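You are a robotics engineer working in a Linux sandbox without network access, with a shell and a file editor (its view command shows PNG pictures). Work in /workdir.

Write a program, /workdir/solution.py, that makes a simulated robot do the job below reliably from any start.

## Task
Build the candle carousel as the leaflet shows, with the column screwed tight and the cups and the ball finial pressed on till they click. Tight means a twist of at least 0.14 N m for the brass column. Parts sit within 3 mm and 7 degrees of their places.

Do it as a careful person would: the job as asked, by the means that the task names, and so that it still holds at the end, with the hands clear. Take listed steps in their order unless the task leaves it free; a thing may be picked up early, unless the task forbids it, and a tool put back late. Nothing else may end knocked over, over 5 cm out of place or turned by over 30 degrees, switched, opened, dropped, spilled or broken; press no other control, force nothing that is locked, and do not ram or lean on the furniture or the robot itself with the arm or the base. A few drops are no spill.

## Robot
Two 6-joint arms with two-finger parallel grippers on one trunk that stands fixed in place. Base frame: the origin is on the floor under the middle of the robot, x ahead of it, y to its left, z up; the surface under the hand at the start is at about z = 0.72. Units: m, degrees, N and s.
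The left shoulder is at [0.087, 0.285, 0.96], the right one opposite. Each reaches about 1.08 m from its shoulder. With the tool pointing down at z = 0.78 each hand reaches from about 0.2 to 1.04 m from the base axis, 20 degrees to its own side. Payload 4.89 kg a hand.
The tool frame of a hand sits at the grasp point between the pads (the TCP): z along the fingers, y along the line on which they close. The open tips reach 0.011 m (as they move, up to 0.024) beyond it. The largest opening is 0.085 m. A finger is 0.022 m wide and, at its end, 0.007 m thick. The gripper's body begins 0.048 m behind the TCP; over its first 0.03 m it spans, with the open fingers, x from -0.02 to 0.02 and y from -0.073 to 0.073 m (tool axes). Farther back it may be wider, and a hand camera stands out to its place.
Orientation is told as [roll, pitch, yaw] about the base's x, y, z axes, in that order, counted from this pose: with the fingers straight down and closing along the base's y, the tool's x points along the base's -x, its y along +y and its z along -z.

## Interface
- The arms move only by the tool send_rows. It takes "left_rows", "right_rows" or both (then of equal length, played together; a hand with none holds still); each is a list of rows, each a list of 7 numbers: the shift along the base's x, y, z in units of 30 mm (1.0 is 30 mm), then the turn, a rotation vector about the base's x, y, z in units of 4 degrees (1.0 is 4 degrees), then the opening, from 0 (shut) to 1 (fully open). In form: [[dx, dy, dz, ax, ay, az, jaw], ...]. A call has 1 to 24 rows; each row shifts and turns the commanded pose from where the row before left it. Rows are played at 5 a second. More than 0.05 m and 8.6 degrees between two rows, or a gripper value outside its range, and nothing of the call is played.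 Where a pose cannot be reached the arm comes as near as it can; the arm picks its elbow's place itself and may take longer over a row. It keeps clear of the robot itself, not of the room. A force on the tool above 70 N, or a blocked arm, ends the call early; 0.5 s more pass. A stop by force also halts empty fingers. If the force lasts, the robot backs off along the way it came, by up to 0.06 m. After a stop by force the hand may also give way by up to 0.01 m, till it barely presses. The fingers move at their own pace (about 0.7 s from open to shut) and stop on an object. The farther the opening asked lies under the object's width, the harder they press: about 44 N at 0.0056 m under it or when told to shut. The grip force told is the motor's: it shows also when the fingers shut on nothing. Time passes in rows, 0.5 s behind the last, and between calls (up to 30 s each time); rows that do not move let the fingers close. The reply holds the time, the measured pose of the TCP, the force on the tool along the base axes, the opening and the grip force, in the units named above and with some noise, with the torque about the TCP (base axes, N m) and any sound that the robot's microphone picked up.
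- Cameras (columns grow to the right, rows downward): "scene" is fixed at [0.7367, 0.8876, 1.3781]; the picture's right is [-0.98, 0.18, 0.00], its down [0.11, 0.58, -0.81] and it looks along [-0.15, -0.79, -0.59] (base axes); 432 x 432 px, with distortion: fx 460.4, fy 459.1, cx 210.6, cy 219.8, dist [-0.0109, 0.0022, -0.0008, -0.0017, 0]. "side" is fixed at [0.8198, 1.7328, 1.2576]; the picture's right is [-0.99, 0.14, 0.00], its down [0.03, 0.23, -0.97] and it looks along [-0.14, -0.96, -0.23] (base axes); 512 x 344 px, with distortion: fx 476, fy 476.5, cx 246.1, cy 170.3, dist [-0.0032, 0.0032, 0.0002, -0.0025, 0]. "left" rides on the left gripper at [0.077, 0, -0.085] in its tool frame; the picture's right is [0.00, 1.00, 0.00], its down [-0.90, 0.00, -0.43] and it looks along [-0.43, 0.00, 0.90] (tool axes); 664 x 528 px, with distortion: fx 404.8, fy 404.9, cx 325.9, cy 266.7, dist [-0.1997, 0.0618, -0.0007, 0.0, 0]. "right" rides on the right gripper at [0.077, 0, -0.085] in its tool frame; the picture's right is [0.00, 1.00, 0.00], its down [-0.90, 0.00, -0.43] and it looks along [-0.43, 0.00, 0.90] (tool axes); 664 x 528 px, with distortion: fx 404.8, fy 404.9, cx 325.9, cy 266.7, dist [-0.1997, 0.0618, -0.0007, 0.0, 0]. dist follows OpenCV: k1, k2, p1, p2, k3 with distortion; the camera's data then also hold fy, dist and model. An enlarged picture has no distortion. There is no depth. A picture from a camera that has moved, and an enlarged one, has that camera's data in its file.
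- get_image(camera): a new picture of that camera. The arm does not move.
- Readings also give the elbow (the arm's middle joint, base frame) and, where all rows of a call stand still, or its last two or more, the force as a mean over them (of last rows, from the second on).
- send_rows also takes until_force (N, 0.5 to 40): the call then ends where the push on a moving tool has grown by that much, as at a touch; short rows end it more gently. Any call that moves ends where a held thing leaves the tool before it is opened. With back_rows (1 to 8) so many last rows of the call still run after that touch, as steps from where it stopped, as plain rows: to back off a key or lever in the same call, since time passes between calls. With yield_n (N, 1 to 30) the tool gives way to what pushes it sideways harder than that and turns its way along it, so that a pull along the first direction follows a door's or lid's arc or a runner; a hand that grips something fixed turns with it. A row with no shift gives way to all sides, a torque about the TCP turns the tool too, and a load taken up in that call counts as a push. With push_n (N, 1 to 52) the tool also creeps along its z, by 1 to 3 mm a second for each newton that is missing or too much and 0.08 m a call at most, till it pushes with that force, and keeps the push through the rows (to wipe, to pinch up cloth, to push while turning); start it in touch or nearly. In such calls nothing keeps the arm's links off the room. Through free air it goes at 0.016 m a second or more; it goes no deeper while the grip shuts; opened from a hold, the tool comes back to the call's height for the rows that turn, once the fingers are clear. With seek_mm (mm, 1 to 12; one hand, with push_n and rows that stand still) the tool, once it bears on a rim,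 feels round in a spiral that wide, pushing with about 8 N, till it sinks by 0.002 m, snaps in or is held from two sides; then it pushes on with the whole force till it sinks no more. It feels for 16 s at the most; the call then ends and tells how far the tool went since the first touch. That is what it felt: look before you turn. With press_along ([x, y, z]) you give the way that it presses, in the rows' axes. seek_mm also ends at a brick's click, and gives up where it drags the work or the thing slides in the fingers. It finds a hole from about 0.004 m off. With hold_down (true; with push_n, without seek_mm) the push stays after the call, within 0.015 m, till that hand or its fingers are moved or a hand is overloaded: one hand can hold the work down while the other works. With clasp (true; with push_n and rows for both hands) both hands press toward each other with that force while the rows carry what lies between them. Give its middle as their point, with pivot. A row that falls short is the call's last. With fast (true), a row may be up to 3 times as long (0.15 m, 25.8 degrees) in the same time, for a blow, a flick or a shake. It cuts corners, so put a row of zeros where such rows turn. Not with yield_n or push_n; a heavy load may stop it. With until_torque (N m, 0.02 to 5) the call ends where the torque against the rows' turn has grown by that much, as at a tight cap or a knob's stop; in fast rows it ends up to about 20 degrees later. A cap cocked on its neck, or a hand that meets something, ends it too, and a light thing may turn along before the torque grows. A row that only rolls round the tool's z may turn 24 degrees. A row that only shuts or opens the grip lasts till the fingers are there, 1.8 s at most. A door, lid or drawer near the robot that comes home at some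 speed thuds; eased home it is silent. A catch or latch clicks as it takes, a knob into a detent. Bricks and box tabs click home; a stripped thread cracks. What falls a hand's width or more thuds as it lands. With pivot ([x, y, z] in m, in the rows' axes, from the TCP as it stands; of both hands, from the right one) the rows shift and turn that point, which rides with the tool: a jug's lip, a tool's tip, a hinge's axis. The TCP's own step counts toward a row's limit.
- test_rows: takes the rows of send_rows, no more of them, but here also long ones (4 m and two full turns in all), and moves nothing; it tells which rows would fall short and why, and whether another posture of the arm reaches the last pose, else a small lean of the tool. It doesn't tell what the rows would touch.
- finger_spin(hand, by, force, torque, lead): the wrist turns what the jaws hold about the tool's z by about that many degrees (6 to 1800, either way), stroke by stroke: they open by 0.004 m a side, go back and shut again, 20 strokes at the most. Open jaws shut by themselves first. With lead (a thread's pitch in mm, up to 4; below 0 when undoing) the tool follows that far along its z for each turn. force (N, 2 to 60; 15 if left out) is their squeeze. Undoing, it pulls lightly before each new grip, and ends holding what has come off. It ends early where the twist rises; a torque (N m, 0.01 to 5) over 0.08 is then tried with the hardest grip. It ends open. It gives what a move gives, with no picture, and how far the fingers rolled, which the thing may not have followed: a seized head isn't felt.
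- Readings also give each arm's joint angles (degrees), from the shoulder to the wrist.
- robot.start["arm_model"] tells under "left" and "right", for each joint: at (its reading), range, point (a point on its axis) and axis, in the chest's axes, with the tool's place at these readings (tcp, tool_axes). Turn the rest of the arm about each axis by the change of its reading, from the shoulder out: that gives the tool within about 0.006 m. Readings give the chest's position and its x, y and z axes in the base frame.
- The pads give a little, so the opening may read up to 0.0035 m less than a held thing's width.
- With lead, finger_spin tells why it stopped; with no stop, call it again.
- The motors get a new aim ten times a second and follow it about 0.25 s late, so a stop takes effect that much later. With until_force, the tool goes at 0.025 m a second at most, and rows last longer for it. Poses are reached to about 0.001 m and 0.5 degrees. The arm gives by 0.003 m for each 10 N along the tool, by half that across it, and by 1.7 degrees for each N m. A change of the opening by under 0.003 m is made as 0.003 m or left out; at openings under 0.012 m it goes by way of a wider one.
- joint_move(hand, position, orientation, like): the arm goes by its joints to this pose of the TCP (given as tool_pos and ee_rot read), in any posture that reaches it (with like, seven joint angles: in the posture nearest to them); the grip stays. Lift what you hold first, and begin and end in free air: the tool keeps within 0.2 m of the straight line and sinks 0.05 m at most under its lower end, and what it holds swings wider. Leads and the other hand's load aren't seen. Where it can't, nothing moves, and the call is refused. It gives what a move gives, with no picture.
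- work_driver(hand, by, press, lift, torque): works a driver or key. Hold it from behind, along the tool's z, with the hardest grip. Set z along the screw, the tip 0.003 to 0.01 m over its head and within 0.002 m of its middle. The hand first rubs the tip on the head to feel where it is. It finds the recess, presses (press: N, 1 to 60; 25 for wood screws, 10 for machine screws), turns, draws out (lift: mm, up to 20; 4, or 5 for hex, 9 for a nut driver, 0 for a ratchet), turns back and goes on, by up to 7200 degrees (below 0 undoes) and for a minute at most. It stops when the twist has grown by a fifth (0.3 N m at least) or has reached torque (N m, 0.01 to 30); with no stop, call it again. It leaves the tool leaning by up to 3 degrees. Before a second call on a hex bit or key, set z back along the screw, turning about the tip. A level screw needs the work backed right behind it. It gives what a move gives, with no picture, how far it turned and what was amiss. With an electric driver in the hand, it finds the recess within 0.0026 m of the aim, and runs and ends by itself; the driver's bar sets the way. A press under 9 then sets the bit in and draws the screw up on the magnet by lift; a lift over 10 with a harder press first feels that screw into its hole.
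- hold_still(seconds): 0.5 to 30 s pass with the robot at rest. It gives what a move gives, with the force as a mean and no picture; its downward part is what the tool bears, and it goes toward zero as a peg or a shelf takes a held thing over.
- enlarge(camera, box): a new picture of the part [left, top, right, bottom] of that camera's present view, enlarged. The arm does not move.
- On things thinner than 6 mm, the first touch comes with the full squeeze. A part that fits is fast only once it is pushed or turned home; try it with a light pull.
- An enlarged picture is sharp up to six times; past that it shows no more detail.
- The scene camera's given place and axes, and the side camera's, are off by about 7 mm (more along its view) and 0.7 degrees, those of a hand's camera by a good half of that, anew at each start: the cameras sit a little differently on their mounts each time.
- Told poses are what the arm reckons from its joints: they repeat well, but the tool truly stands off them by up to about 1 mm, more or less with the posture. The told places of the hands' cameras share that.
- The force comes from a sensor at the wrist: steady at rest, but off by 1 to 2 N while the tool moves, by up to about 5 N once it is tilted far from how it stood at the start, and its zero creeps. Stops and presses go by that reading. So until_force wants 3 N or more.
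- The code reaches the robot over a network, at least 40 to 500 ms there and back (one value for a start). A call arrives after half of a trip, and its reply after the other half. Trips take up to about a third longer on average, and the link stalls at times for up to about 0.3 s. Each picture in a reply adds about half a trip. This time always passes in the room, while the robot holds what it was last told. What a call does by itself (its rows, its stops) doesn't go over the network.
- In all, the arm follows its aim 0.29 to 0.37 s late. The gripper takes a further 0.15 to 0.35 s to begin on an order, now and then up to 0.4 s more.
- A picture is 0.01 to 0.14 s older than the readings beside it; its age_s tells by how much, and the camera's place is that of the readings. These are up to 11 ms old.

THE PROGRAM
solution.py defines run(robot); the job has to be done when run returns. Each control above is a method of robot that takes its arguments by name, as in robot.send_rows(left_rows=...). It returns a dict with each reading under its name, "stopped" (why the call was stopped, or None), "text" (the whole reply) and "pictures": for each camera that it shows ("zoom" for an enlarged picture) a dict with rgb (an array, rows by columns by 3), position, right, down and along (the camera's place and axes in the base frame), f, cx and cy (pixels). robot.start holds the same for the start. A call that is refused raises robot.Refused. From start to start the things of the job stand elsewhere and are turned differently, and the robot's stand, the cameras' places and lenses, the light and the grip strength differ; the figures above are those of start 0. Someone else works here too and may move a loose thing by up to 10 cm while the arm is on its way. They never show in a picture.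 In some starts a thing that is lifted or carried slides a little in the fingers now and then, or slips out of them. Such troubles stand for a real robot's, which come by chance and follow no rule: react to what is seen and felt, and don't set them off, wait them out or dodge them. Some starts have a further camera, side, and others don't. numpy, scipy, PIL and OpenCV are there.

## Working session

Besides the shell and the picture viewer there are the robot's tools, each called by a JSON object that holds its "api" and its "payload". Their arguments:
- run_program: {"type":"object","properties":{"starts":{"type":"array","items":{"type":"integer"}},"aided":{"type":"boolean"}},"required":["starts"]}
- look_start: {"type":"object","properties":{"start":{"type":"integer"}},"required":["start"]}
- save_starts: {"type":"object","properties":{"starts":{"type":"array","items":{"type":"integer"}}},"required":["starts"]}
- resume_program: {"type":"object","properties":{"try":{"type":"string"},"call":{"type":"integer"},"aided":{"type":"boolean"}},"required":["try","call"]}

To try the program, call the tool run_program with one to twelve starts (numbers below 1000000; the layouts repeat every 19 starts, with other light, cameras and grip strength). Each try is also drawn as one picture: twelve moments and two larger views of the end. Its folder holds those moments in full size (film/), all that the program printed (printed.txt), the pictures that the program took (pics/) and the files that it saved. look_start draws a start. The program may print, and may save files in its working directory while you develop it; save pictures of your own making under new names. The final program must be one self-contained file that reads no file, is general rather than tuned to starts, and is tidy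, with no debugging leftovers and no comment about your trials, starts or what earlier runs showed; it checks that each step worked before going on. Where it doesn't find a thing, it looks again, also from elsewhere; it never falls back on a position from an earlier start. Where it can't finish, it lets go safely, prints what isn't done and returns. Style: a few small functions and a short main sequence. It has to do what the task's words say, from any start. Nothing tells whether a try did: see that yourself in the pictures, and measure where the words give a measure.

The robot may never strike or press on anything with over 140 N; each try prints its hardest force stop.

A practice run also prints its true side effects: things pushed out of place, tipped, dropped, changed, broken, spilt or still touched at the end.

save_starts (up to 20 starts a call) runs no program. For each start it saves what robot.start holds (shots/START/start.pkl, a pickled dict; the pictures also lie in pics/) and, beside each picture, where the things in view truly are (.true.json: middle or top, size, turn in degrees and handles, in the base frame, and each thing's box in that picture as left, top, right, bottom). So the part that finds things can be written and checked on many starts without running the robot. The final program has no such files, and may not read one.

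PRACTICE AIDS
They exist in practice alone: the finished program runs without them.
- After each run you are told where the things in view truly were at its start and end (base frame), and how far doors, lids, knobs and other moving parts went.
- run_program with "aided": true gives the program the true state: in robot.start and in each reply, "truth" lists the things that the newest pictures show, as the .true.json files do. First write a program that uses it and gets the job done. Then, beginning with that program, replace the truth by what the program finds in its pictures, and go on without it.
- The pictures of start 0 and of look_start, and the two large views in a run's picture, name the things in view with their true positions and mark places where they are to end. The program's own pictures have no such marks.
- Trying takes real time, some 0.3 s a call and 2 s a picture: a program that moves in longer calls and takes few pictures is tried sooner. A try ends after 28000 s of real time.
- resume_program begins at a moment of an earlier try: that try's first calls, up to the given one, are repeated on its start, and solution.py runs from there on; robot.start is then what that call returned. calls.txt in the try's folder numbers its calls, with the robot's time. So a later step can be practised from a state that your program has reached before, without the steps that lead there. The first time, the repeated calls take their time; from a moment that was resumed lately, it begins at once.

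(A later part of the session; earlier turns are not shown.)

```bash
cd /workdir && cat src/c_vision.py
```

```text
# ---------------------------------------------------------------- fitting shapes to pictures

# Scores of agreement: for a thing where it is expected, for one that is searched for, and beyond doubt.
SURE, FOUND, CERTAIN = 0.33, 0.39, 0.52


def camera_of(picture):
    axes = np.column_stack([picture["right"], picture["down"], picture["along"]])
    return pose(picture["position"], Rotation.from_matrix(axes).as_matrix())


def lens_of(picture):
    matrix = [[picture["f"], 0, picture["cx"]], [0, picture.get("fy", picture["f"]), picture["cy"]], [0, 0, 1]]
    return np.array(matrix), np.array(picture.get("dist", np.zeros(5)), float)


class View:
    """An undistorted picture with the camera's pose. Screens are the things that may hide others in it."""

    def __init__(self, picture, camera, screens=()):
        self.rgb, self.camera, self.screens = cv2.undistort(picture["rgb"], *lens_of(picture)), camera, list(screens)
        self.f, self.centre = picture["f"], np.array([picture["cx"], picture["cy"]])
        self.size = np.array(self.rgb.shape[1::-1])
        self.lab = cv2.cvtColor(self.rgb.astype(np.float32) / 255, cv2.COLOR_RGB2Lab)
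        self.blurs = {}

    @property
    def eye(self):
        return self.camera[:3, 3]

    def smooth(self, blur):
        if blur not in self.blurs:
            self.blurs[blur] = cv2.GaussianBlur(self.lab, (0, 0), blur)
        return self.blurs[blur]

    def project(self, points):
        local = (np.asarray(points) - self.eye) @ self.camera[:3, :3]
        depth = np.maximum(local[..., 2], 1e-3)
        return local[..., :2] / depth[..., None] * self.f + self.centre, depth

    def rays(self, pixels):
        flat = (np.asarray(pixels) - self.centre) / self.f
        return np.concatenate([flat, np.ones_like(flat[..., :1])], -1) @ self.camera[:3, :3].T

    def on_level(self, pixels, height):
        rays = self.rays(pixels)
        return self.eye + rays * ((height - self.eye[2]) / np.minimum(rays[..., 2:], -1e-3))

    def shows(self, points, owner=None):
        pixels, _ = self.project(points)
        shown = ((pixels > 3) & (pixels < self.size - 4)).all(1)
        for screen in (screen for screen in self.screens if screen is not owner):
            shape, back = screen.kind.shape, inv(screen.place)
            eye, local = moved(back, self.eye), moved(back, points)
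            near = shown & (norm(np.cross(unit(local - eye), shape.middle - eye), axis=1) < shape.radius)
            if near.any():
                shown[near] = ~shape.hides(eye, local[near])
        return shown

    def edges(self, thing, place):
        """The points of a thing's edges that would show: in space, in the picture, and their normals there."""
        shape = thing.kind.shape
        points, along = shape.edges(moved(inv(place), self.eye), min(shape.radius / 40, 1 * MM + shape.radius / 200))
        points, along = moved(place, points), along @ place[:3, :3].T
        shown = self.shows(points, thing)
        points, along = points[shown], along[shown]
        pixels, _ = self.project(points)
        tangents = unit(self.project(points + 0.1 * MM * along)[0] - pixels)
        return points, pixels, tangents[:, ::-1] * (-1, 1)


class Probe:
    """The picture's edges that lie across the edges of a thing at this place, within reach of them."""

    def __init__(self, view, thing, place, reach):
        self.view = view
        self.points, pixels, normals = view.edges(thing, place)
        self.count = len(pixels)
        depth = view.project(self.points)[1]
        self.slope = ((normals @ view.camera[:3, :2].T)
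                      - ((pixels - view.centre) * normals).sum(1)[:, None] / view.f * view.camera[:3, 2])
        scale = view.f / norm(moved(place, thing.kind.shape.middle) - view.eye)
        self.reach = max(reach, 0.7 / scale)
        stride = max(1, min(round(self.reach * scale / 5), 4))
        half = int(np.ceil(2.5 * self.reach * scale / stride)) + 2
        offsets = np.arange(-half, half + 1) * stride
        self.strength = self.found = np.zeros((0, 1))
        if not self.count:
            return
        profile = 0
        for aside in (-1.5 * stride, 0, 1.5 * stride):
            spots = (pixels + aside * normals[:, ::-1] * (1, -1))[:, None] + normals[:, None] * offsets[:, None]
            profile += cv2.remap(view.smooth(0.9 * stride), spots.astype(np.float32), None, cv2.INTER_LINEAR,
                                 borderMode=cv2.BORDER_REPLICATE) / 3
        change = norm(profile[:, 2:] - profile[:, :-2], axis=2)
        before, here, after = change[:, :-2], change[:, 1:-1], change[:, 2:]
        peak = (here > before) & (here >= after)
        fine = np.where(peak, (after - before) / np.maximum(4 * here - 2 * before - 2 * after, 1e-6), 0)
        self.found = (offsets[2:-2] + fine * stride) * (depth / view.f)[:, None]
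        self.strength = peak * np.maximum(here - 0.8, 0) / (here + 2.5)

    def match(self, shift):
        """Distance to the best edge, and its weight, once the shape's edges have shifted so far."""
        gap = self.found - shift[:, None]
        weight = self.strength * np.exp(-0.5 * (gap / self.reach) ** 2)
        best = np.arange(self.count), weight.argmax(1)
        return self.found[best], weight[best]

    def by_step(self, about):
        """How the edges shift in the picture with a step (shift, rotation) about a point."""
        return np.hstack([self.slope, np.cross(self.points - about, self.slope)])


def settle(probes, jacobians, stiffness, offset):
    """The step that best lays the probed edges on the picture's, against a spring to the first guess."""
    step = np.zeros(len(offset))
    for _ in range(5):
        left, right = stiffness.copy(), -stiffness @ offset
        for probe, jacobian in zip(probes, jacobians):
            found, weight = probe.match(jacobian @ step)
            weighted = jacobian.T * weight / (3 * probe.reach) ** 2
            left, right = left + weighted @ jacobian, right + weighted @ found
        step = np.linalg.solve(left, right)
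    return step


def spring(sigma, axes=np.eye(3)):
    """The stiffness for three shifts (mm) and three turns (degrees) that are expected along these axes."""
    both = np.kron(np.eye(2), axes)
    return both @ np.diag(1 / np.r_[np.multiply(sigma[:3], MM), np.radians(sigma[3:])] ** 2) @ both.T


def fit(thing, guess, views, stiffness, reaches=(2, 1, 0.5, 0.25, 0.15), anchor=None):
    """The pose near the guess at which the thing's edges lie on those of the pictures."""
    centre = pose(thing.kind.shape.middle)
    place, anchor = guess @ centre, (guess if anchor is None else anchor) @ centre
    for reach in reaches:
        probes = [Probe(view, thing, place @ inv(centre), reach * MM) for view in views]
        jacobians = [probe.by_step(place[:3, 3]) for probe in probes]
        place = stepped(place, settle(probes, jacobians, stiffness, step_between(anchor, place)))
    return place @ inv(centre)


def agreement(thing, place, views):
    """How well the thing's edges are borne out, from 0 to 1; it takes more than a few edges to score.
    Of several views, each may be off a little in its own way."""
    slack = spring((1, 1, 0.02, 0.02, 0.02, 0.02)), (1.2, 0.6) * (len(views) > 1)
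    probes = [Probe(view, thing, fit(thing, place, [view], *slack), 0.3 * MM) for view in views]
    return sum(probe.match(np.zeros(probe.count))[1].sum() for probe in probes) / (sum(p.count for p in probes) + 25)


def locate(thing, views, *sigmas, axes=np.eye(3)):
    """The agreement and the pose of the best of several fits near a thing's pose. Each sigma tells how far off
    that pose may be, as for spring(); a later, wider one has to do clearly better."""
    centre, best = pose(thing.kind.shape.middle), (-1, thing.place)
    for rank, sigma in enumerate(sigmas):
        spans = np.r_[np.multiply(sigma[:3], MM), np.radians(sigma[3:])]
        sweeps = spans * np.repeat([1, thing.kind.shape.radius], 3) / MM
        nudges = (np.kron(np.eye(2), axes) * spans).T[sweeps > 0.9]
        reaches = np.geomspace(np.clip(sweeps.max(), 1, 3), 0.15, 6)
        for nudge in [np.zeros(6), *(share * nudge for share in (0.6, -0.6, 1.3, -1.3) for nudge in nudges)]:
            if best[0] < CERTAIN:
                guess = stepped(best[1] @ centre, nudge) @ inv(centre)
                place = fit(thing, guess, views, spring(sigma, axes), reaches, thing.place)
                best = max(best, (agreement(thing, place, views) - 0.04 * rank, place), key=lambda found: found[0])
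    return best


def calibrate(base, views):
    """The error of a hand camera's mount, from its views of the base from several sides."""
    told, first, error = [view.camera for view in views], base.place, np.eye(4)
    stiffness = block_diag(spring((10, 10, 0.05, 0.02, 0.02, 5)), spring((4, 4, 4, 0.5, 0.5, 0.5)))
    for reach in (6, 4, 3, 2, 1, 0.6, 0.4, 0.3, 0.2, 0.2):
        probes = [Probe(view, base, base.place, reach * MM) for view in views]
        jacobians = [np.hstack([probe.by_step(base.place[:3, 3]),
                                -probe.by_step(probe.view.eye) @ np.kron(np.eye(2), probe.view.camera[:3, :3])])
                     for probe in probes]
        step = settle(probes, jacobians, stiffness,
                      np.r_[step_between(first, base.place), step_between(np.eye(4), error)])
        base.place, error = stepped(base.place, step[:6]), error @ stepped(np.eye(4), step[6:])
        for view, camera in zip(views, told):
            view.camera = camera @ error
    return error


# ---------------------------------------------------------------- searching pictures for a shape

def coloured(rgb, colour):
    """The mask of the pixels that may have this colour."""
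    red, green, blue = np.log(cv2.GaussianBlur(rgb, (0, 0), 1) + 8.0).transpose(2, 0, 1)
    warm, yellow = red - green, green - blue
    return {"red": (warm > 0.7) & (yellow < 0.4),
            "brass": (yellow > 0.55) & (yellow - warm > 0.4) & (warm > -0.1),
            "wood": (warm > 0) & (warm < 0.6) & (yellow < 0.7),
            "green": (warm < -0.04) & (yellow > -0.03) & ((green < 4.9) | (warm < -0.15)),
            "pale": (warm > -0.04) & (yellow < 0.22),
            "brown": warm > 0}[colour]


def match_plan(kind, views, yaws, allowed):
    """The pose (with a score up to 1) at which a large thing's plan best covers its colour on the table."""
    cell = 4 * MM
    xs, ys = np.arange(-0.1, 1.45, cell), np.arange(-1, 1, cell)
    points = grid(xs, ys, [TABLE + 4 * MM])
    votes, seen = np.zeros(len(points)), np.zeros(len(points))
    for view in views:
        shown = view.shows(points)
        column, row = view.project(points[shown])[0].astype(int).T
        votes[shown] += coloured(view.rgb, kind.colour)[row, column]
        seen += shown
    cover = np.minimum(1.5 * votes / np.maximum(seen, 1), 1).reshape(len(xs), -1).astype(np.float32)
    offsets = grid(*[np.arange(-65, 66) * cell] * 2, [0])
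    usable, best = allowed(points), (-1, np.eye(4))
    for yaw in yaws:
        x, y, _ = moved(turn(Z, -yaw), offsets).T / MM
        plan = np.zeros(len(offsets), np.float32)
        for value, (x0, x1), (y0, y1) in PLANS[kind]:
            plan[(x0 < x) & (x < x1) & (y0 < y) & (y < y1)] = value
        scores = cv2.filter2D(cover, -1, plan.reshape(131, 131) / plan.clip(0).sum()).ravel() * usable
        if scores.max() > best[0]:
            best = scores.max(), pose([*points[scores.argmax(), :2], TABLE]) @ turn(Z, yaw)
    return best


def find_trays(views, yaws):
    """The two trays, and the frame between them whose x leads away from the robot, across the bench."""
    score, parts = match_plan(PARTS_TRAY, views, yaws, lambda points: True)
    other, vanes = match_plan(VANE_TRAY, views, yaws,
                              lambda points: np.abs(norm(points - parts[:3, 3], axis=1) - 0.55) < 0.25)
    if min(score, other) < 0.2:
        raise Trouble("the two green trays are not in sight")
    middle, across = (parts + vanes)[:3, 3] / 2, np.cross((parts - vanes)[:3, 3], Z)
    frame = pose(middle) @ turn(Z, heading(across * np.sign(across @ middle)))
    return [Thing(PARTS_TRAY, parts), Thing(VANE_TRAY, vanes)], frame


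def edge_maps(view, shrink, known):
    """For twelve directions, how near each pixel is to an edge that the known things don't explain."""
    lab = cv2.resize(view.smooth(round(0.6 / shrink, 1)), None, fx=shrink, fy=shrink, interpolation=cv2.INTER_AREA)
    down, right = np.gradient(lab, axis=(0, 1))
    maps = np.stack([norm(right * np.cos(a) + down * np.sin(a), axis=2) for a in np.arange(12) * np.pi / 12])
    top = maps.max(0) + 1e-6
    maps = (maps / top) ** 12 * top ** 2 / (top ** 2 + 1.5 ** 2)
    unexplained = np.ones(top.shape, np.uint8)
    for thing in known:
        corners = view.project(thing.corners)[0] * shrink
        for face in np.clip(corners, -1e4, 1e4)[thing.kind.shape.faces].astype(np.int32):
            cv2.fillConvexPoly(unexplained, face, 0)
    maps *= cv2.erode(unexplained, np.ones((3, 3)))
    maps = [cv2.blur(cv2.dilate(one, np.ones((3, 3))), (3, 3)) for one in maps.astype(np.float32)]
    return np.pad(maps, ((0, 0), (1, 1), (1, 1)), constant_values=0.15)


def guesses(kind, rest, view, ground, known):
    """Poses (with a score) in which a thing resting so would explain edges of the picture.

    ground(points) gives the height on which it would rest there, or nan where it can't be."""
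    shape = kind.shape
    slack = np.clip(shape.radius / 35, 1.3 * MM, 4 * MM)
    spot = moved(rest, kind.spot)
    distance = (view.eye[2] - TABLE - spot[2]) / max(-view.rays(view.size / 2)[2], 0.3)
    shrink = min(1.0, 1.3 * distance / (view.f * slack))
    maps = edge_maps(view, shrink, known)
    mask = cv2.dilate(coloured(view.rgb, kind.colour).astype(np.uint8), np.ones((5, 5)))
    cells = grid(np.arange(1, maps.shape[2] - 3, 2), np.arange(1, maps.shape[1] - 3, 2))
    pixels = (cells + 0.5) / shrink - 0.5
    heights = ground(view.on_level(pixels, TABLE + spot[2]))
    keep = np.isfinite(heights) & (mask[pixels[:, 1].astype(int), pixels[:, 0].astype(int)] > 0)
    cells, spots = cells[keep], view.on_level(pixels[keep], heights[keep, None] + spot[2])
    tile = np.clip(4 * slack * distance / np.ptp(moved(rest, shape.points)[:, 2]), 10 * MM, 100 * MM)
    tiles = np.floor(spots[:, :2] / tile) @ (1, 1000)
    span = (kind.repeat or 1) if abs(rest[2, 2]) > 0.99 else 360
    for members in (np.flatnonzero(tiles == number) for number in np.unique(tiles)):
        centre, scored = spots[members].mean(0), []
        for yaw in np.arange(0, span, np.clip(np.degrees(4 * slack / shape.radius), 6, 15)):
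            place = pose(centre - spot) @ turn(Z, yaw) @ rest
            points, along = shape.edges(moved(inv(place), view.eye), shape.radius / 8)
            at = view.project(moved(place, points))[0]
            tangent = view.project(moved(place, points + 0.1 * MM * along))[0] - at
            bins = np.round(np.arctan2(tangent[:, 0], -tangent[:, 1]) * 12 / np.pi).astype(int) % 12
            at = cells[members, None] + 1 + np.round((at - view.project(centre)[0]) * shrink).astype(int)
            scores = maps[bins, at[..., 1].clip(0, maps.shape[1] - 1), at[..., 0].clip(0, maps.shape[2] - 1)].mean(1)
            scored.append((scores.max(), pose(spots[members[scores.argmax()]] - centre) @ place))
        yield from sorted(scored, key=lambda guess: -guess[0])[:2]


def views_of(point, views):
    return [view for view in views if np.all(np.abs(view.project(point)[0] / view.size - 0.5) < 0.5)]


def search(kind, rest, views, ground, known, tries=8):
    """Things of a kind that may rest in about this way, with their agreement, the best first."""
    found = sorted((guess for view in views for guess in guesses(kind, rest, view, ground, known)),
                   key=lambda guess: -guess[0])
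    loose = (6, 6, 4, 10, 10, 10) if kind in KIT else (15, 15, 2, 0.01, 0.01, 8)
    tried, fitted = [], []
    for score, place in found:
        if len(tried) == tries or score < 0.5 * found[0][0]:
            break
        if any(np.abs(moved(place, kind.shape.points[::5]) - moved(other, kind.shape.points[::5])).max() < 6 * MM
               for other in tried):
            continue
        tried.append(place)
        seen = views_of(moved(place, kind.spot), views)
        thing = Thing(kind, place)
        askew = fit(thing, place, seen, spring(loose), (3, 2, 1, 0.5))
        flat = fit(thing, askew, seen, spring((15, 15, 0.1, 0.2, 0.2, 15)), (1.5, 1, 0.5), place)
        level = np.ptp(ground(moved(flat, kind.cloud))) == 0
        scores = agreement(thing, flat, seen), agreement(thing, askew, seen) - (0.12 if level else 0.02)
        thing.place, thing.doubt = (flat, 0.3) if scores[0] > scores[1] else (askew, 2)
        fitted.append((max(scores), thing))
    return sorted(fitted, key=lambda result: -result[0])
```

```bash
cd /workdir && cat src/d_arm.py src/e_bench.py
```

```text
# ---------------------------------------------------------------- the arms

DOWN = pose(axes=np.diag([-1.0, 1, -1]))
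SHOULDER, UPPER_ARM, FOREARM, WRIST_ASIDE, WRIST, TOOL = (0.06, 0.42, 0), 0.425, 0.3921, 0.134, 0.1, 0.242
LOWEST, HIGHEST = np.array([[-165, -90, 10, -60, 15, -170], [165, 105, 152, 265, 165, 170]])
RAISE = np.array([0, -1, 0, -1, 0, 0])
PARKED = np.array([-25, -12, 112, 100, 90, -25])
AROUND = unit(np.vstack([np.eye(3), -np.eye(3), grid(*[(-1, 1)] * 3)]))
BEAM = moved(shift(z=-200), Shape([block((-60, 185), (-560, 560), (-35, 40))]).surface(20 * MM))


def fingertip(opening):
    """How far the fingers reach beyond the TCP at this opening (both in mm)."""
    return np.sqrt(57 ** 2 - (opening / 2 - 6) ** 2) - 32.7


@cache
def gripper_boxes(opening):
    """The gripper as boxes in the tool frame: the ranges of x, y, z and a rounding about z, in mm."""
    half, tip = opening / 2, fingertip(opening)
    boxes = [(-22, 22, -half - 36, half + 36, -100, -47, 0), (-22, 22, -66, 66, -100, -55, 0),
             (0, 0, 0, 0, -305, -97, 41), (-58, -30, -22, 22, -123, -79, 0), (62, 103, -19, 19, -118, -78, 0),
             (30, 70, -12, 12, -125, -92, 0)]
    for x, inner, outer, far, near in ((11, 0, 7, 37.5, 0), (11, 5, 13, 45, 6), (19, 4, 32, 75, 41)):
        boxes += [(-x, x, half + inner, half + outer, tip - far, tip - near, 0),
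                  (-x, x, -half - outer, -half - inner, tip - far, tip - near, 0)]
    return np.array(boxes)


@cache
def gripper_kind(opening):
    """The fingers and their base, a little oversize, as they hide things from the hand's camera."""
    boxes = np.delete(gripper_boxes(opening), [1, 2, 3, 4, 5], 0)[:, :6] + (-0.8, 0.8) * 3
    return Kind("gripper", Shape([block(*box.reshape(3, 2)) for box in boxes]))


def box_around(shape):
    return np.append(np.column_stack([shape.points.min(0), shape.points.max(0)]).ravel() / MM, 0)[None]


def room_around(frame, boxes, points):
    """The distance (mm, 30 at most) from boxes in a frame to the table and to the nearest point."""
    low, high, rounding = boxes[:, 0:6:2], boxes[:, 1:6:2], boxes[:, 6]
    up = frame[2, :3]
    lowest = np.minimum(low * up, high * up).sum(1) - rounding * norm(up[:2])
    local = (points - frame[:3, 3]) @ frame[:3, :3] / MM
    local = local[((local > low.min(0) - 30) & (local < high.max(0) + 30)).all(1), None]
    outside = np.maximum(np.maximum(low - local, local - high), 0)
    gaps = np.hypot(np.maximum(np.hypot(outside[..., 0], outside[..., 1]) - rounding, 0), outside[..., 2])
    return min(gaps.min(initial=30), (frame[2, 3] - TABLE) / MM + lowest.min())


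class Arm:
    """The geometry of one arm. Joints are the six angles that move, in degrees."""

    def __init__(self, side, chest):
        self.sign = 1 if side == "right" else -1
        self.shoulder = chest + np.multiply(SHOULDER, (1, -self.sign, 1))

    def frames(self, joints):
        """The tool's pose, and the points where the links meet, from the shoulder to the TCP."""
        pan, lift, elbow, nod, lean, roll = np.radians(joints) * (self.sign, 1, 1, 1, 1, self.sign)
        out, aside = np.array([np.cos(pan), np.sin(pan), 0]), self.sign * np.array([-np.sin(pan), np.cos(pan), 0])
        upper, fore, up, link = (out * np.sin(a) + Z * np.cos(a) for a in (
            lift, lift + elbow, lift + elbow - nod, lift + elbow - nod + np.pi / 2))
        z = aside * np.cos(lean) - up * np.sin(lean)
        x = np.cross(link, z) * np.sin(roll) - link * np.cos(roll)
        points = np.cumsum([self.shoulder, UPPER_ARM * upper, FOREARM * fore, WRIST_ASIDE * aside, WRIST * link,
                            TOOL * z], axis=0)
        return pose(points[-1], np.column_stack([x, np.cross(z, x), z])), points

    def solve(self, tools):
        """The joints for each of the tool's poses; nan where it is out of reach."""
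        x, y, z, place = np.moveaxis(np.asarray(tools)[..., :3, :], -1, 0)
        wrist = place - TOOL * z - self.shoulder
        with np.errstate(invalid="ignore"):
            pan = np.arctan2(wrist[..., 1], wrist[..., 0]) - self.sign * np.arcsin(
                WRIST_ASIDE / norm(wrist[..., :2], axis=-1))
            out = np.stack([np.cos(pan), np.sin(pan), 0 * pan], -1)
            lean = np.arccos(self.sign * (z * np.cross(Z, out)).sum(-1))
            tip = np.arctan2(-(z * out).sum(-1), -z[..., 2])
            link = out * np.cos(tip)[..., None] - Z * np.sin(tip)[..., None]
            far, high = ((wrist - WRIST * link) * out).sum(-1), (wrist - WRIST * link)[..., 2]
            elbow = np.arccos((far ** 2 + high ** 2 - UPPER_ARM ** 2 - FOREARM ** 2) / (2 * UPPER_ARM * FOREARM))
        lift = np.arctan2(far, high) - np.arctan2(FOREARM * np.sin(elbow), UPPER_ARM + FOREARM * np.cos(elbow))
        roll = self.sign * np.arctan2((link * y).sum(-1), -(link * x).sum(-1))
        joints = np.degrees(np.stack([self.sign * pan, lift, elbow, lift + elbow - tip, lean, roll], -1))
        return np.where(((joints > LOWEST) & (joints < HIGHEST)).all(-1, keepdims=True), joints, np.nan)

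    def cloud(self, joints):
        """Points round the whole arm."""
        tool, points = self.frames(joints)
        spine = np.vstack([*np.linspace(points[:-2], points[1:-1], 14), np.linspace(points[-2], points[-1], 8)[:5]])
        corners = np.vstack([grid(*box[:6].reshape(3, 2)) for box in gripper_boxes(40)])
        return np.vstack([*(spine[:, None] + 0.065 * AROUND), moved(tool, corners * MM)])

    def room(self, joints, points):
        """The distance (mm) from the forearm and the wrist to the nearest point."""
        links = self.frames(joints)[1][1:5]
        points = points[points[:, 2] > links[:, 2].min() - 0.1]
        spine = np.vstack(np.linspace(links[:-1], links[1:], 12))
        return cKDTree(spine).query(points, distance_upper_bound=0.1)[0].min(initial=0.1) / MM - 62


def strain(joints):
    """A cost for postures near the ends of the arm's reach; infinite beyond them."""
    elbow, lean, roll = joints[..., 2], joints[..., 4], joints[..., 5]
    excess = np.stack([32 - elbow, elbow - 135, np.abs(lean - 90) - 50, np.abs(roll) - 155])
    return np.nan_to_num(excess.clip(0).sum(0), nan=np.inf)


def eased(poses):
    """Splits a path into calls of rows that start and end gently."""
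    steps = np.array([step_between(a, b) for a, b in zip(poses, poses[1:])])
    effort = np.r_[0, np.cumsum(np.maximum(norm(steps[:, :3], axis=1) / 0.045, norm(steps[:, 3:], axis=1) / 0.14))]
    calls = int(effort[-1] / 21) + 1
    count = min(int(effort[-1] / calls) + 3, 24)
    pace = np.minimum(1, 0.4 * np.minimum(np.arange(count) + 1, count - np.arange(count)))
    for call in range(calls):
        at = np.interp((call + np.cumsum(pace) / pace.sum()) / calls * effort[-1], effort, np.arange(len(poses)))
        index = np.minimum(at.astype(int), len(steps) - 1)
        yield [stepped(poses[k], steps[k] * share) for k, share in zip(index, at - index)]


class Link:
    """The robot, with the readings of its latest replies and a count of the snaps it has heard."""

    def __init__(self, robot):
        self.robot, self.readings, self.snaps = robot, dict(robot.start), 0

    def call(self, control, **arguments):
        try:
            reply = getattr(self.robot, control)(**arguments)
        except self.robot.Refused as refusal:
            raise Trouble(f"{control} was refused: {refusal}") from None
        self.readings.update(reply)
        self.snaps += "snap" in str(reply.get("heard"))
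        return reply


class Hand:
    """An arm with its gripper and camera. The grip is the held part's pose in the tool frame, the span its width."""

    def __init__(self, link, side):
        self.link, self.side = link, side
        self.arm = Arm(side, np.array(link.readings["chest position"]))
        picture = link.readings["pictures"][side]
        self.lens, self.picture_size = lens_of(picture), np.array(picture["rgb"].shape[1::-1])
        self.mount, self.mount_error = inv(self.pose) @ camera_of(picture), np.eye(4)
        self.opening, self.tare = 85, np.zeros(3)
        self.held, self.grip, self.span = None, None, 0

    def reading(self, name):
        return np.array(self.link.readings[f"{self.side}_{name}"])

    @property
    def pose(self):
        axes = Rotation.from_euler("xyz", self.reading("ee_rot"), degrees=True).as_matrix()
        return pose(self.reading("tool_pos"), axes) @ DOWN

    @property
    def joints(self):
        return np.delete(self.reading("joint angles"), 2)

    @property
    def width(self):
        return float(self.reading("width")) / MM

    @property
    def twist(self):
        return self.reading("ft_torque")[2]

    def command(self, rows, **options):
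        reply = self.link.call("send_rows", **{f"{self.side}_rows": [[*row, self.opening / 85] for row in rows]},
                               **options)
        if self.held:
            self.held.place = self.pose @ self.grip
        return reply["stopped"]

    def send(self, poses, **options):
        """Goes through these poses, a row each; returns why it was stopped, if it was."""
        steps = [step_between(a, b) for a, b in zip([self.pose, *poses], poses)]
        return self.command([[*step[:3] / 0.03, *np.degrees(step[3:]) / 4] for step in steps], **options)

    def set_jaws(self, opening):
        self.opening = opening
        self.send([self.pose])

    def follow(self, path):
        for poses in eased([self.pose, *path]):
            stopped = self.send(poses)
            miss = step_between(self.pose, poses[-1])
            if stopped or norm(miss[:3]) > 5 * MM or norm(miss[3:]) > 0.04:
                raise Trouble(f"the {self.side} arm was stopped on its way: {stopped or 'it fell short'}")

    def move(self, tool):
        self.follow([tool])

    def rise(self, millimetres):
        self.move(shift(z=millimetres) @ self.pose)

    def feel(self, tool, force=6):
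        """Goes straight to a pose, but stops at a touch; tells whether there was one."""
        step = step_between(self.pose, tool)
        count = min(int(max(norm(step[:3]) / (4 * MM), norm(step[3:]) / 0.05)) + 1, 24)
        self.tare = self.reading("force")
        return self.send([stepped(self.pose, step * (k + 1) / count) for k in range(count)], until_force=force)

    def press(self, force):
        """Pushes straight down; the arm first gives way to what pushes it aside."""
        eased_off = shift(*0.15 * (self.reading("force") - self.tare)[:2]) @ self.pose
        self.send([eased_off] * 5, push_n=force, press_along=[0, 0, -1])

    def relax(self):
        """Takes back the push that the arm keeps up after a press."""
        for _ in range(4):
            push = self.reading("force")[2] - self.tare[2]
            if push > 2.5:
                self.send([shift(z=0.33 * push) @ self.pose])

    def roll(self, degrees, **options):
        """Rolls the upright hand about its axis, clockwise as seen from above."""
        count = int(abs(degrees) / 21) + 1
        return self.command([[0, 0, 0, 0, 0, -degrees / count / 4]] * count, **options)

    def room(self, joints, points, opening, loaded=False):
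        """The distance (mm) from the arm, the gripper and its load to the nearest obstacle."""
        tool = self.arm.frames(joints)[0]
        gaps = [self.arm.room(joints, points), room_around(tool, gripper_boxes(round(opening)), points)]
        if loaded:
            gaps.append(room_around(tool @ self.grip, box_around(self.held.kind.shape), points))
        return min(gaps)

    def routes(self, goal):
        """Paths of the joints to a goal: the direct one, and ever higher hops."""
        ends = np.array([self.joints, goal])
        places = np.array([self.arm.frames(joints)[0][:3, 3] for joints in ends])
        levers = norm((places - self.arm.shoulder)[:, :2], axis=1)
        yield np.linspace(*ends, 30)
        for level in places[:, 2].max() + np.array([0, 0.04, 0.08, 0.13, 0.2, 0.28]):
            tops = ends + np.degrees((level - places[:, 2]) / levers)[:, None] * RAISE
            path = np.vstack([np.linspace(ends[0], tops[0], 7)[:-1], np.linspace(*tops, 22),
                              np.linspace(tops[1], ends[1], 7)[1:]])
            path[1:-1] = (path[:-2] + path[1:-1] + path[2:]) / 3
            yield path

    def travel(self, goal, points):
        """Goes to these joint angles by a way that keeps clear of the points."""
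        opening = self.width if self.held else max(self.width, self.opening)
        best = np.inf, None
        for rank, path in enumerate(self.routes(goal)):
            if 3 * rank >= best[0] or not ((path > LOWEST - 5) & (path < HIGHEST + 5)).all():
                continue
            room = np.array([self.room(joints, points, opening, self.held) for joints in path])
            cost = 3 * rank + (np.maximum(22 - room, 0) ** 2).sum() / 10
            if cost < best[0] and room[2:].min() > min(3, room[0], room[-1] - 1):
                best = cost, path
        if best[1] is None:
            raise Trouble(f"the {self.side} arm has no free way")
        self.follow([self.arm.frames(joints)[0] for joints in best[1][1:]])

    def snap(self, points, margin, screens):
        """An enlarged picture of these points and so many mm around them, from where the hand is."""
        local = moved(inv(self.pose @ self.mount @ self.mount_error), points)
        local = (local[:, None] + margin * MM * np.array([X, -X, Y, -Y])).reshape(-1, 3)
        local[:, 2] = np.maximum(local[:, 2], 0.8 * norm(local[:, :2], axis=1))
        pixels = cv2.projectPoints(local, np.zeros(3), np.zeros(3), *self.lens)[0][:, 0].clip(0, self.picture_size)
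        share = np.clip((np.ptp(pixels, axis=0) / self.picture_size).max(), 1 / 6, 1)
        size = share * self.picture_size
        corner = np.clip((pixels.min(0) + pixels.max(0) - size) / 2, 0, self.picture_size - size)
        box = [int(edge) for edge in (*corner, *(corner + size))]
        picture = self.link.call("enlarge", camera=self.side, box=box)["pictures"]["zoom"]
        fingers = Thing(gripper_kind(round(self.width)), self.pose)
        view = View(picture, camera_of(picture) @ self.mount_error, [fingers, *screens])
        view.hand = self
        return view


# ---------------------------------------------------------------- keeping track of the bench

STANCES = np.array([turn(Z, yaw) @ turn(Y, pitch) @ turn(X, roll) @ DOWN
                    for yaw, pitch, roll in grid(range(0, 360, 15), range(-45, 31, 15), (-20, 0, 20))])
GAZE = np.array([-0.27, 0, 0.963])
SWEEPS = ((0, 0, 15), (-0.08, 0, 30), (0.05, 50, 0), (0, -50, -10))
FIXTURES = (PARTS_TRAY, VANE_TRAY, LEAFLET)


class Bench:
    """The two hands, and what is known of the things before them."""

    def __init__(self, robot):
        self.link = Link(robot)
        self.hands = [Hand(self.link, side) for side in HANDS]
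        self.active, self.base = self.hands[0], Thing(BASE, np.eye(4))
        self.things, self.frame, self.sweeps = [], np.eye(4), itertools.cycle(SWEEPS)

    def all(self, *kinds):
        return [thing for thing in self.things if thing.kind in kinds]

    def loose(self, *kinds):
        return [thing for thing in self.all(*kinds) if not thing.host]

    def fitted(self, *kinds):
        return [thing for thing in self.all(*kinds) if thing.host]

    def missing(self, kind):
        return KIT[kind] - len(self.all(kind))

    def open_seats(self, kind):
        """The (host, seat) pairs that still wait for a part of this kind."""
        host_kind, seats = SEATS[kind][:2]
        return [(host, seat) for host in ([self.base] if host_kind is BASE else self.fitted(host_kind)) for seat in seats
                if not any(part.host is host and norm((part.seat - seat)[:2, 3]) < 4 * MM for part in self.all(kind))]

    def under_fan(self, point):
        """Tells whether a hand that reaches for this point would come close to the fitted vanes."""
        return norm((point - self.base.spot)[:2]) < 0.21

    def forget(self, thing):
        self.things.remove(thing)
        for guest in [part for part in self.things if part.host is thing]:
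            self.forget(guest)

    def add(self, thing, views):
        self.things.append(thing)
        for view in views:
            view.screens.append(thing)

    # -------- moving about and looking

    def other(self, hand):
        return self.hands[hand is self.hands[0]]

    def obstacles(self, hand, without=None, other_joints=PARKED):
        clouds = [thing.cloud for thing in self.things if thing not in (hand.held, without)]
        return np.vstack([BEAM, self.other(hand).arm.cloud(other_joints), *clouds])

    def park(self, hand):
        if np.abs(hand.joints - PARKED).max() > 3:
            hand.travel(PARKED, self.obstacles(hand, other_joints=self.other(hand).joints))

    def go(self, hand, tool):
        """Brings a hand to a pose, with the other out of its way."""
        self.park(self.other(hand))
        self.active = hand
        hand.travel(hand.arm.solve(tool), self.obstacles(hand))

    def snap(self, points, margin):
        return self.active.snap(points, margin, self.things)

    def look(self, point, distance, radius, yaw, pitch=15, hands=None):
        """A picture of a point from so far away, with the tool as nearly at this yaw and pitch as it can be."""
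        wanted, options = (turn(Z, yaw) @ turn(Y, pitch) @ DOWN)[:3, :3], []
        for hand in hands or ([self.active] if self.active.held else self.hands):
            tools = pose(point) @ STANCES @ pose(-distance * GAZE - hand.mount[:3, 3])
            joints, axes = hand.arm.solve(tools), tools[:, :3, :3]
            costs = (strain(joints) + angle(axes @ GAZE, wanted @ GAZE) + 0.2 * angle(axes[..., 1], wanted[:, 1])
                     + 40 * norm(point - hand.arm.shoulder) + 5 * (hand is not self.active))
            points = self.obstacles(hand)
            free = (k for k in np.argsort(costs)
                    if np.isfinite(costs[k]) and hand.room(joints[k], points, 85, hand.held) > 25)
            options += [(costs[k], hand, tools[k]) for k in itertools.islice(free, 1)]
        if not options:
            raise Trouble("no hand can look at a place")
        _, hand, tool = min(options, key=lambda option: option[0])
        hand.opening = 0 if hand.held else 85
        self.go(hand, tool)
        return self.snap([point], radius / MM)

    def sweep(self):
        """Pictures all along the bench, each time from another side."""
        ahead, yaw, pitch = next(self.sweeps)
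        places = [moved(self.frame, (ahead, y, 0)) for y in (-0.35, -0.18, 0, 0.18, 0.35)]
        if norm(places[0] - self.active.pose[:3, 3]) > norm(places[-1] - self.active.pose[:3, 3]):
            places.reverse()
        return [self.look(place, 0.37, 0.22, heading(self.frame[:3, 0]) + yaw, pitch) for place in places]

    # -------- finding things

    def ground(self, points):
        """The height of what a loose thing would lie on at these points; nan off the work area."""
        heights = np.where((np.abs(moved(inv(self.frame), points)[:, :2]) < (0.25, 0.6)).all(1), TABLE, np.nan)
        for thing in self.all(*FIXTURES, BASE):
            local, shape = moved(inv(thing.place), points)[:, :2], thing.kind.shape
            inside = ((local > shape.points.min(0)[:2]) & (local < shape.points.max(0)[:2])).all(1)
            if thing.kind is BASE:
                inside = norm(local, axis=1) < 80 * MM
            heights[inside] = TABLE + {BASE: 20, LEAFLET: np.nan}.get(thing.kind, 8) * MM
        return heights

    def confirm(self, thing, views, *sigmas, axes=np.eye(3)):
        """Corrects a thing's pose by the pictures; tells whether it is there."""
        score, place = locate(thing, views, *sigmas, axes=axes)
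        if score > SURE:
            thing.place = place
        return score > SURE

    def track(self, host, view):
        """Corrects where the carousel stands, and how its hub is turned, by a picture of one of its parts."""
        spin = {BASE: 3, HUB: 5}.get(host.kind, 0.02)
        score, place = locate(host, [view], *[(2 * k, 2 * k, 0.02, 0.02, 0.02, spin * k) for k in (1, 4)])
        if score < (0.22 if host is self.base else 0.3):
            raise Trouble(f"the {host.kind.name} is no longer where it was")
        self.base.place = pose((place - host.place)[:3, 3]) @ self.base.place
        host.place = place

    def overlaps(self, thing):
        tree = cKDTree(thing.cloud)
        return any(np.isfinite(tree.query(other.cloud, distance_upper_bound=3 * MM)[0]).mean() > 0.15
                   for other in self.all(*KIT))

    def find_parts(self, views):
        """Adds the parts that are still missing, from the racks and from wherever they may lie."""
        for tray in self.all(*RACKS):
            kind, homes = RACKS[tray.kind]
            for thing in (Thing(kind, tray.place @ home) for home in homes):
                fits = [locate(thing, [view], (2, 2, 0.1, 0.3, 0.3, 1)) for view in views_of(thing.spot, views)]
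                score, thing.place = max(fits, key=lambda found: found[0], default=(0, thing.place))
                if score > FOUND and self.missing(kind) and not self.overlaps(thing):
                    self.add(thing, views)
        for kind in KIT:
            found = []
            for rank, rest in enumerate(kind.rests):
                if sum(score > 0.45 for score, _ in found) < self.missing(kind):
                    more = search(kind, rest, views, self.ground, self.all(*KIT), 5 + 3 * self.missing(kind))
                    found = distinct(found + [(score - 0.03 * rank, thing) for score, thing in more])
            for score, thing in found:
                if score > FOUND and self.missing(kind) and not self.overlaps(thing):
                    self.add(thing, views)

    def find_base(self, views):
        """Finds the base; of the four turns in which it looks the same, it gets that nearest to its last one."""
        for view in views:
            del view.screens[1:]
        kind = BASE_WITH_CUPS if len(self.fitted(CUP)) > 1 else BASE
        found = search(kind, kind.rests[0], views, lambda points: TABLE + 0 * self.ground(points), [], 6)
        if not found or found[0][0] < 0.15:
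            raise Trouble("the base is not in sight")
        place = found[0][1].place
        quarters = round(heading((inv(place) @ self.base.place)[:3, 0]) / 90)
        self.base.place = pose([*place[:2, 3], TABLE]) @ turn(Z, heading(place[:3, 0]) + 90 * quarters)

    def find_fixtures(self, views):
        for view in views:
            del view.screens[1:]
        yaws = heading(self.frame[:3, 0]) + np.arange(-20, 21, 2)
        trays, frame = find_trays(views, yaws)
        score, place = match_plan(LEAFLET, views, yaws, lambda points: (
            np.abs(moved(inv(frame), points)[:, :2] - (0.2, 0)) < (0.15, 0.5)).all(1))
        self.frame, fixtures = frame, trays + [Thing(LEAFLET, place)] * int(score > 0.4)
        for thing in fixtures:
            thing.place = fit(thing, thing.place, views, spring((10, 10, 0.02, 0.01, 0.01, 3)), (8, 5, 3, 2, 1))
            self.things = [other for other in self.things if other.kind is not thing.kind] + [thing]

    def calibrate(self, hand):
        """Finds out how the hand's camera sits on its mount, and where the base is."""
        centre = moved(self.base.place, (0, 0, 0.02))
        away = heading(centre - hand.arm.shoulder)
        hand.mount_error = np.eye(4)
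        views = [self.look(centre, 0.27, 0.11, away + yaw, pitch, [hand])
                 for yaw, pitch in ((-60, -15), (0, 15), (60, -15))]
        self.find_base(views[1:2])
        hand.mount_error = calibrate(self.base, views)
        if min(agreement(self.base, self.base.place, pair) for pair in itertools.combinations(views, 2)) < 0.38:
            raise Trouble(f"the {hand.side} camera's views of the base disagree")

    def take_stock(self, views):
        """Finds the fixtures and the loose parts in pictures of the whole bench."""
        self.find_fixtures(views)
        for view in views:
            view.screens[1:] = self.things
        self.find_parts(views)

    def get_bearings(self):
        """Finds the base, calibrates the cameras on it, and takes stock."""
        pictures = [self.link.robot.start["pictures"][name] for name in ("scene", *HANDS)]
        self.frame = find_trays([View(picture, camera_of(picture)) for picture in pictures], range(0, 360, 10))[1]
        self.things = [Thing(LEAFLET, self.frame @ shift(110, y)) for y in (-400, 0, 400)]
        for hand in self.hands:
            hand.mount_error = np.eye(4)
        views = self.sweep()
        self.find_fixtures(views)
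        self.find_base(views)
        self.things.append(self.base)
        for hand in (self.active, self.other(self.active)):
            self.calibrate(hand)
        for view in views:
            view.camera = view.camera @ view.hand.mount_error
        self.take_stock(views)

    # -------- checking the carousel

    def check_seat(self, part, views):
        """Tells whether a part is seen in its seat (True), is not in it (False), or can't be made out (None).
        A part that is seen askew or standing high becomes a loose one."""
        fits = [locate(part, [view], (1, 1, 0.3, 1, 1, 1), (2, 2, 5, 5, 5, 2)) for view in views]
        if any(score > SURE and norm((place - part.place)[:3, 3]) < 3.5 * MM and angle(place[:3, 2], Z) < 6.5
               for score, place in fits):
            return True
        score, place = max(fits, key=lambda found: found[0])
        if score > 0.45:
            part.host, part.doubt, part.place = None, 2, place
            return False
        hidden = max(len(view.edges(part, part.place)[0]) for view in views) < 60
        return None if score > 0.2 or hidden else False

    def inspect(self):
        """Looks the carousel over from two sides, and notes which parts really sit in it."""
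        centre = moved(self.base.place, (0, 0, 0.09))
        views = [self.look(centre, 0.33, 0.13, heading(self.frame[:3, 0]) + yaw, -20) for yaw in (-70, 70)]
        for view, host in itertools.product(views, self.fitted(HUB) or [self.base]):
            with suppress(Trouble):
                self.track(host, view)
        for kind in KIT:
            if sum(part.fast for part in self.fitted(kind)) == KIT[kind]:
                continue
            for part in self.fitted(kind):
                if self.check_seat(part, views) is False and part.host:
                    self.forget(part)
            for host, seat in self.open_seats(kind):
                part = Thing(kind, seat @ shift(z=SEATS[kind][3]), host)
                if self.missing(kind) and (self.check_seat(part, views) or not part.host):
                    self.add(part, views)

    def survey(self):
        """Finds everything anew."""
        self.things = [thing for thing in self.things if thing not in self.loose(*KIT)]
        views = self.sweep()
        self.find_base(views)
        self.inspect()
        self.take_stock(views)


def distinct(found):
    """The best of each group of finds that lie at one spot, the best first."""
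    kept = []
    for score, thing in sorted(found, key=lambda find: -find[0]):
        if all(norm(thing.spot - other.spot) > 15 * MM for _, other in kept):
            kept.append((score, thing))
    return kept
```

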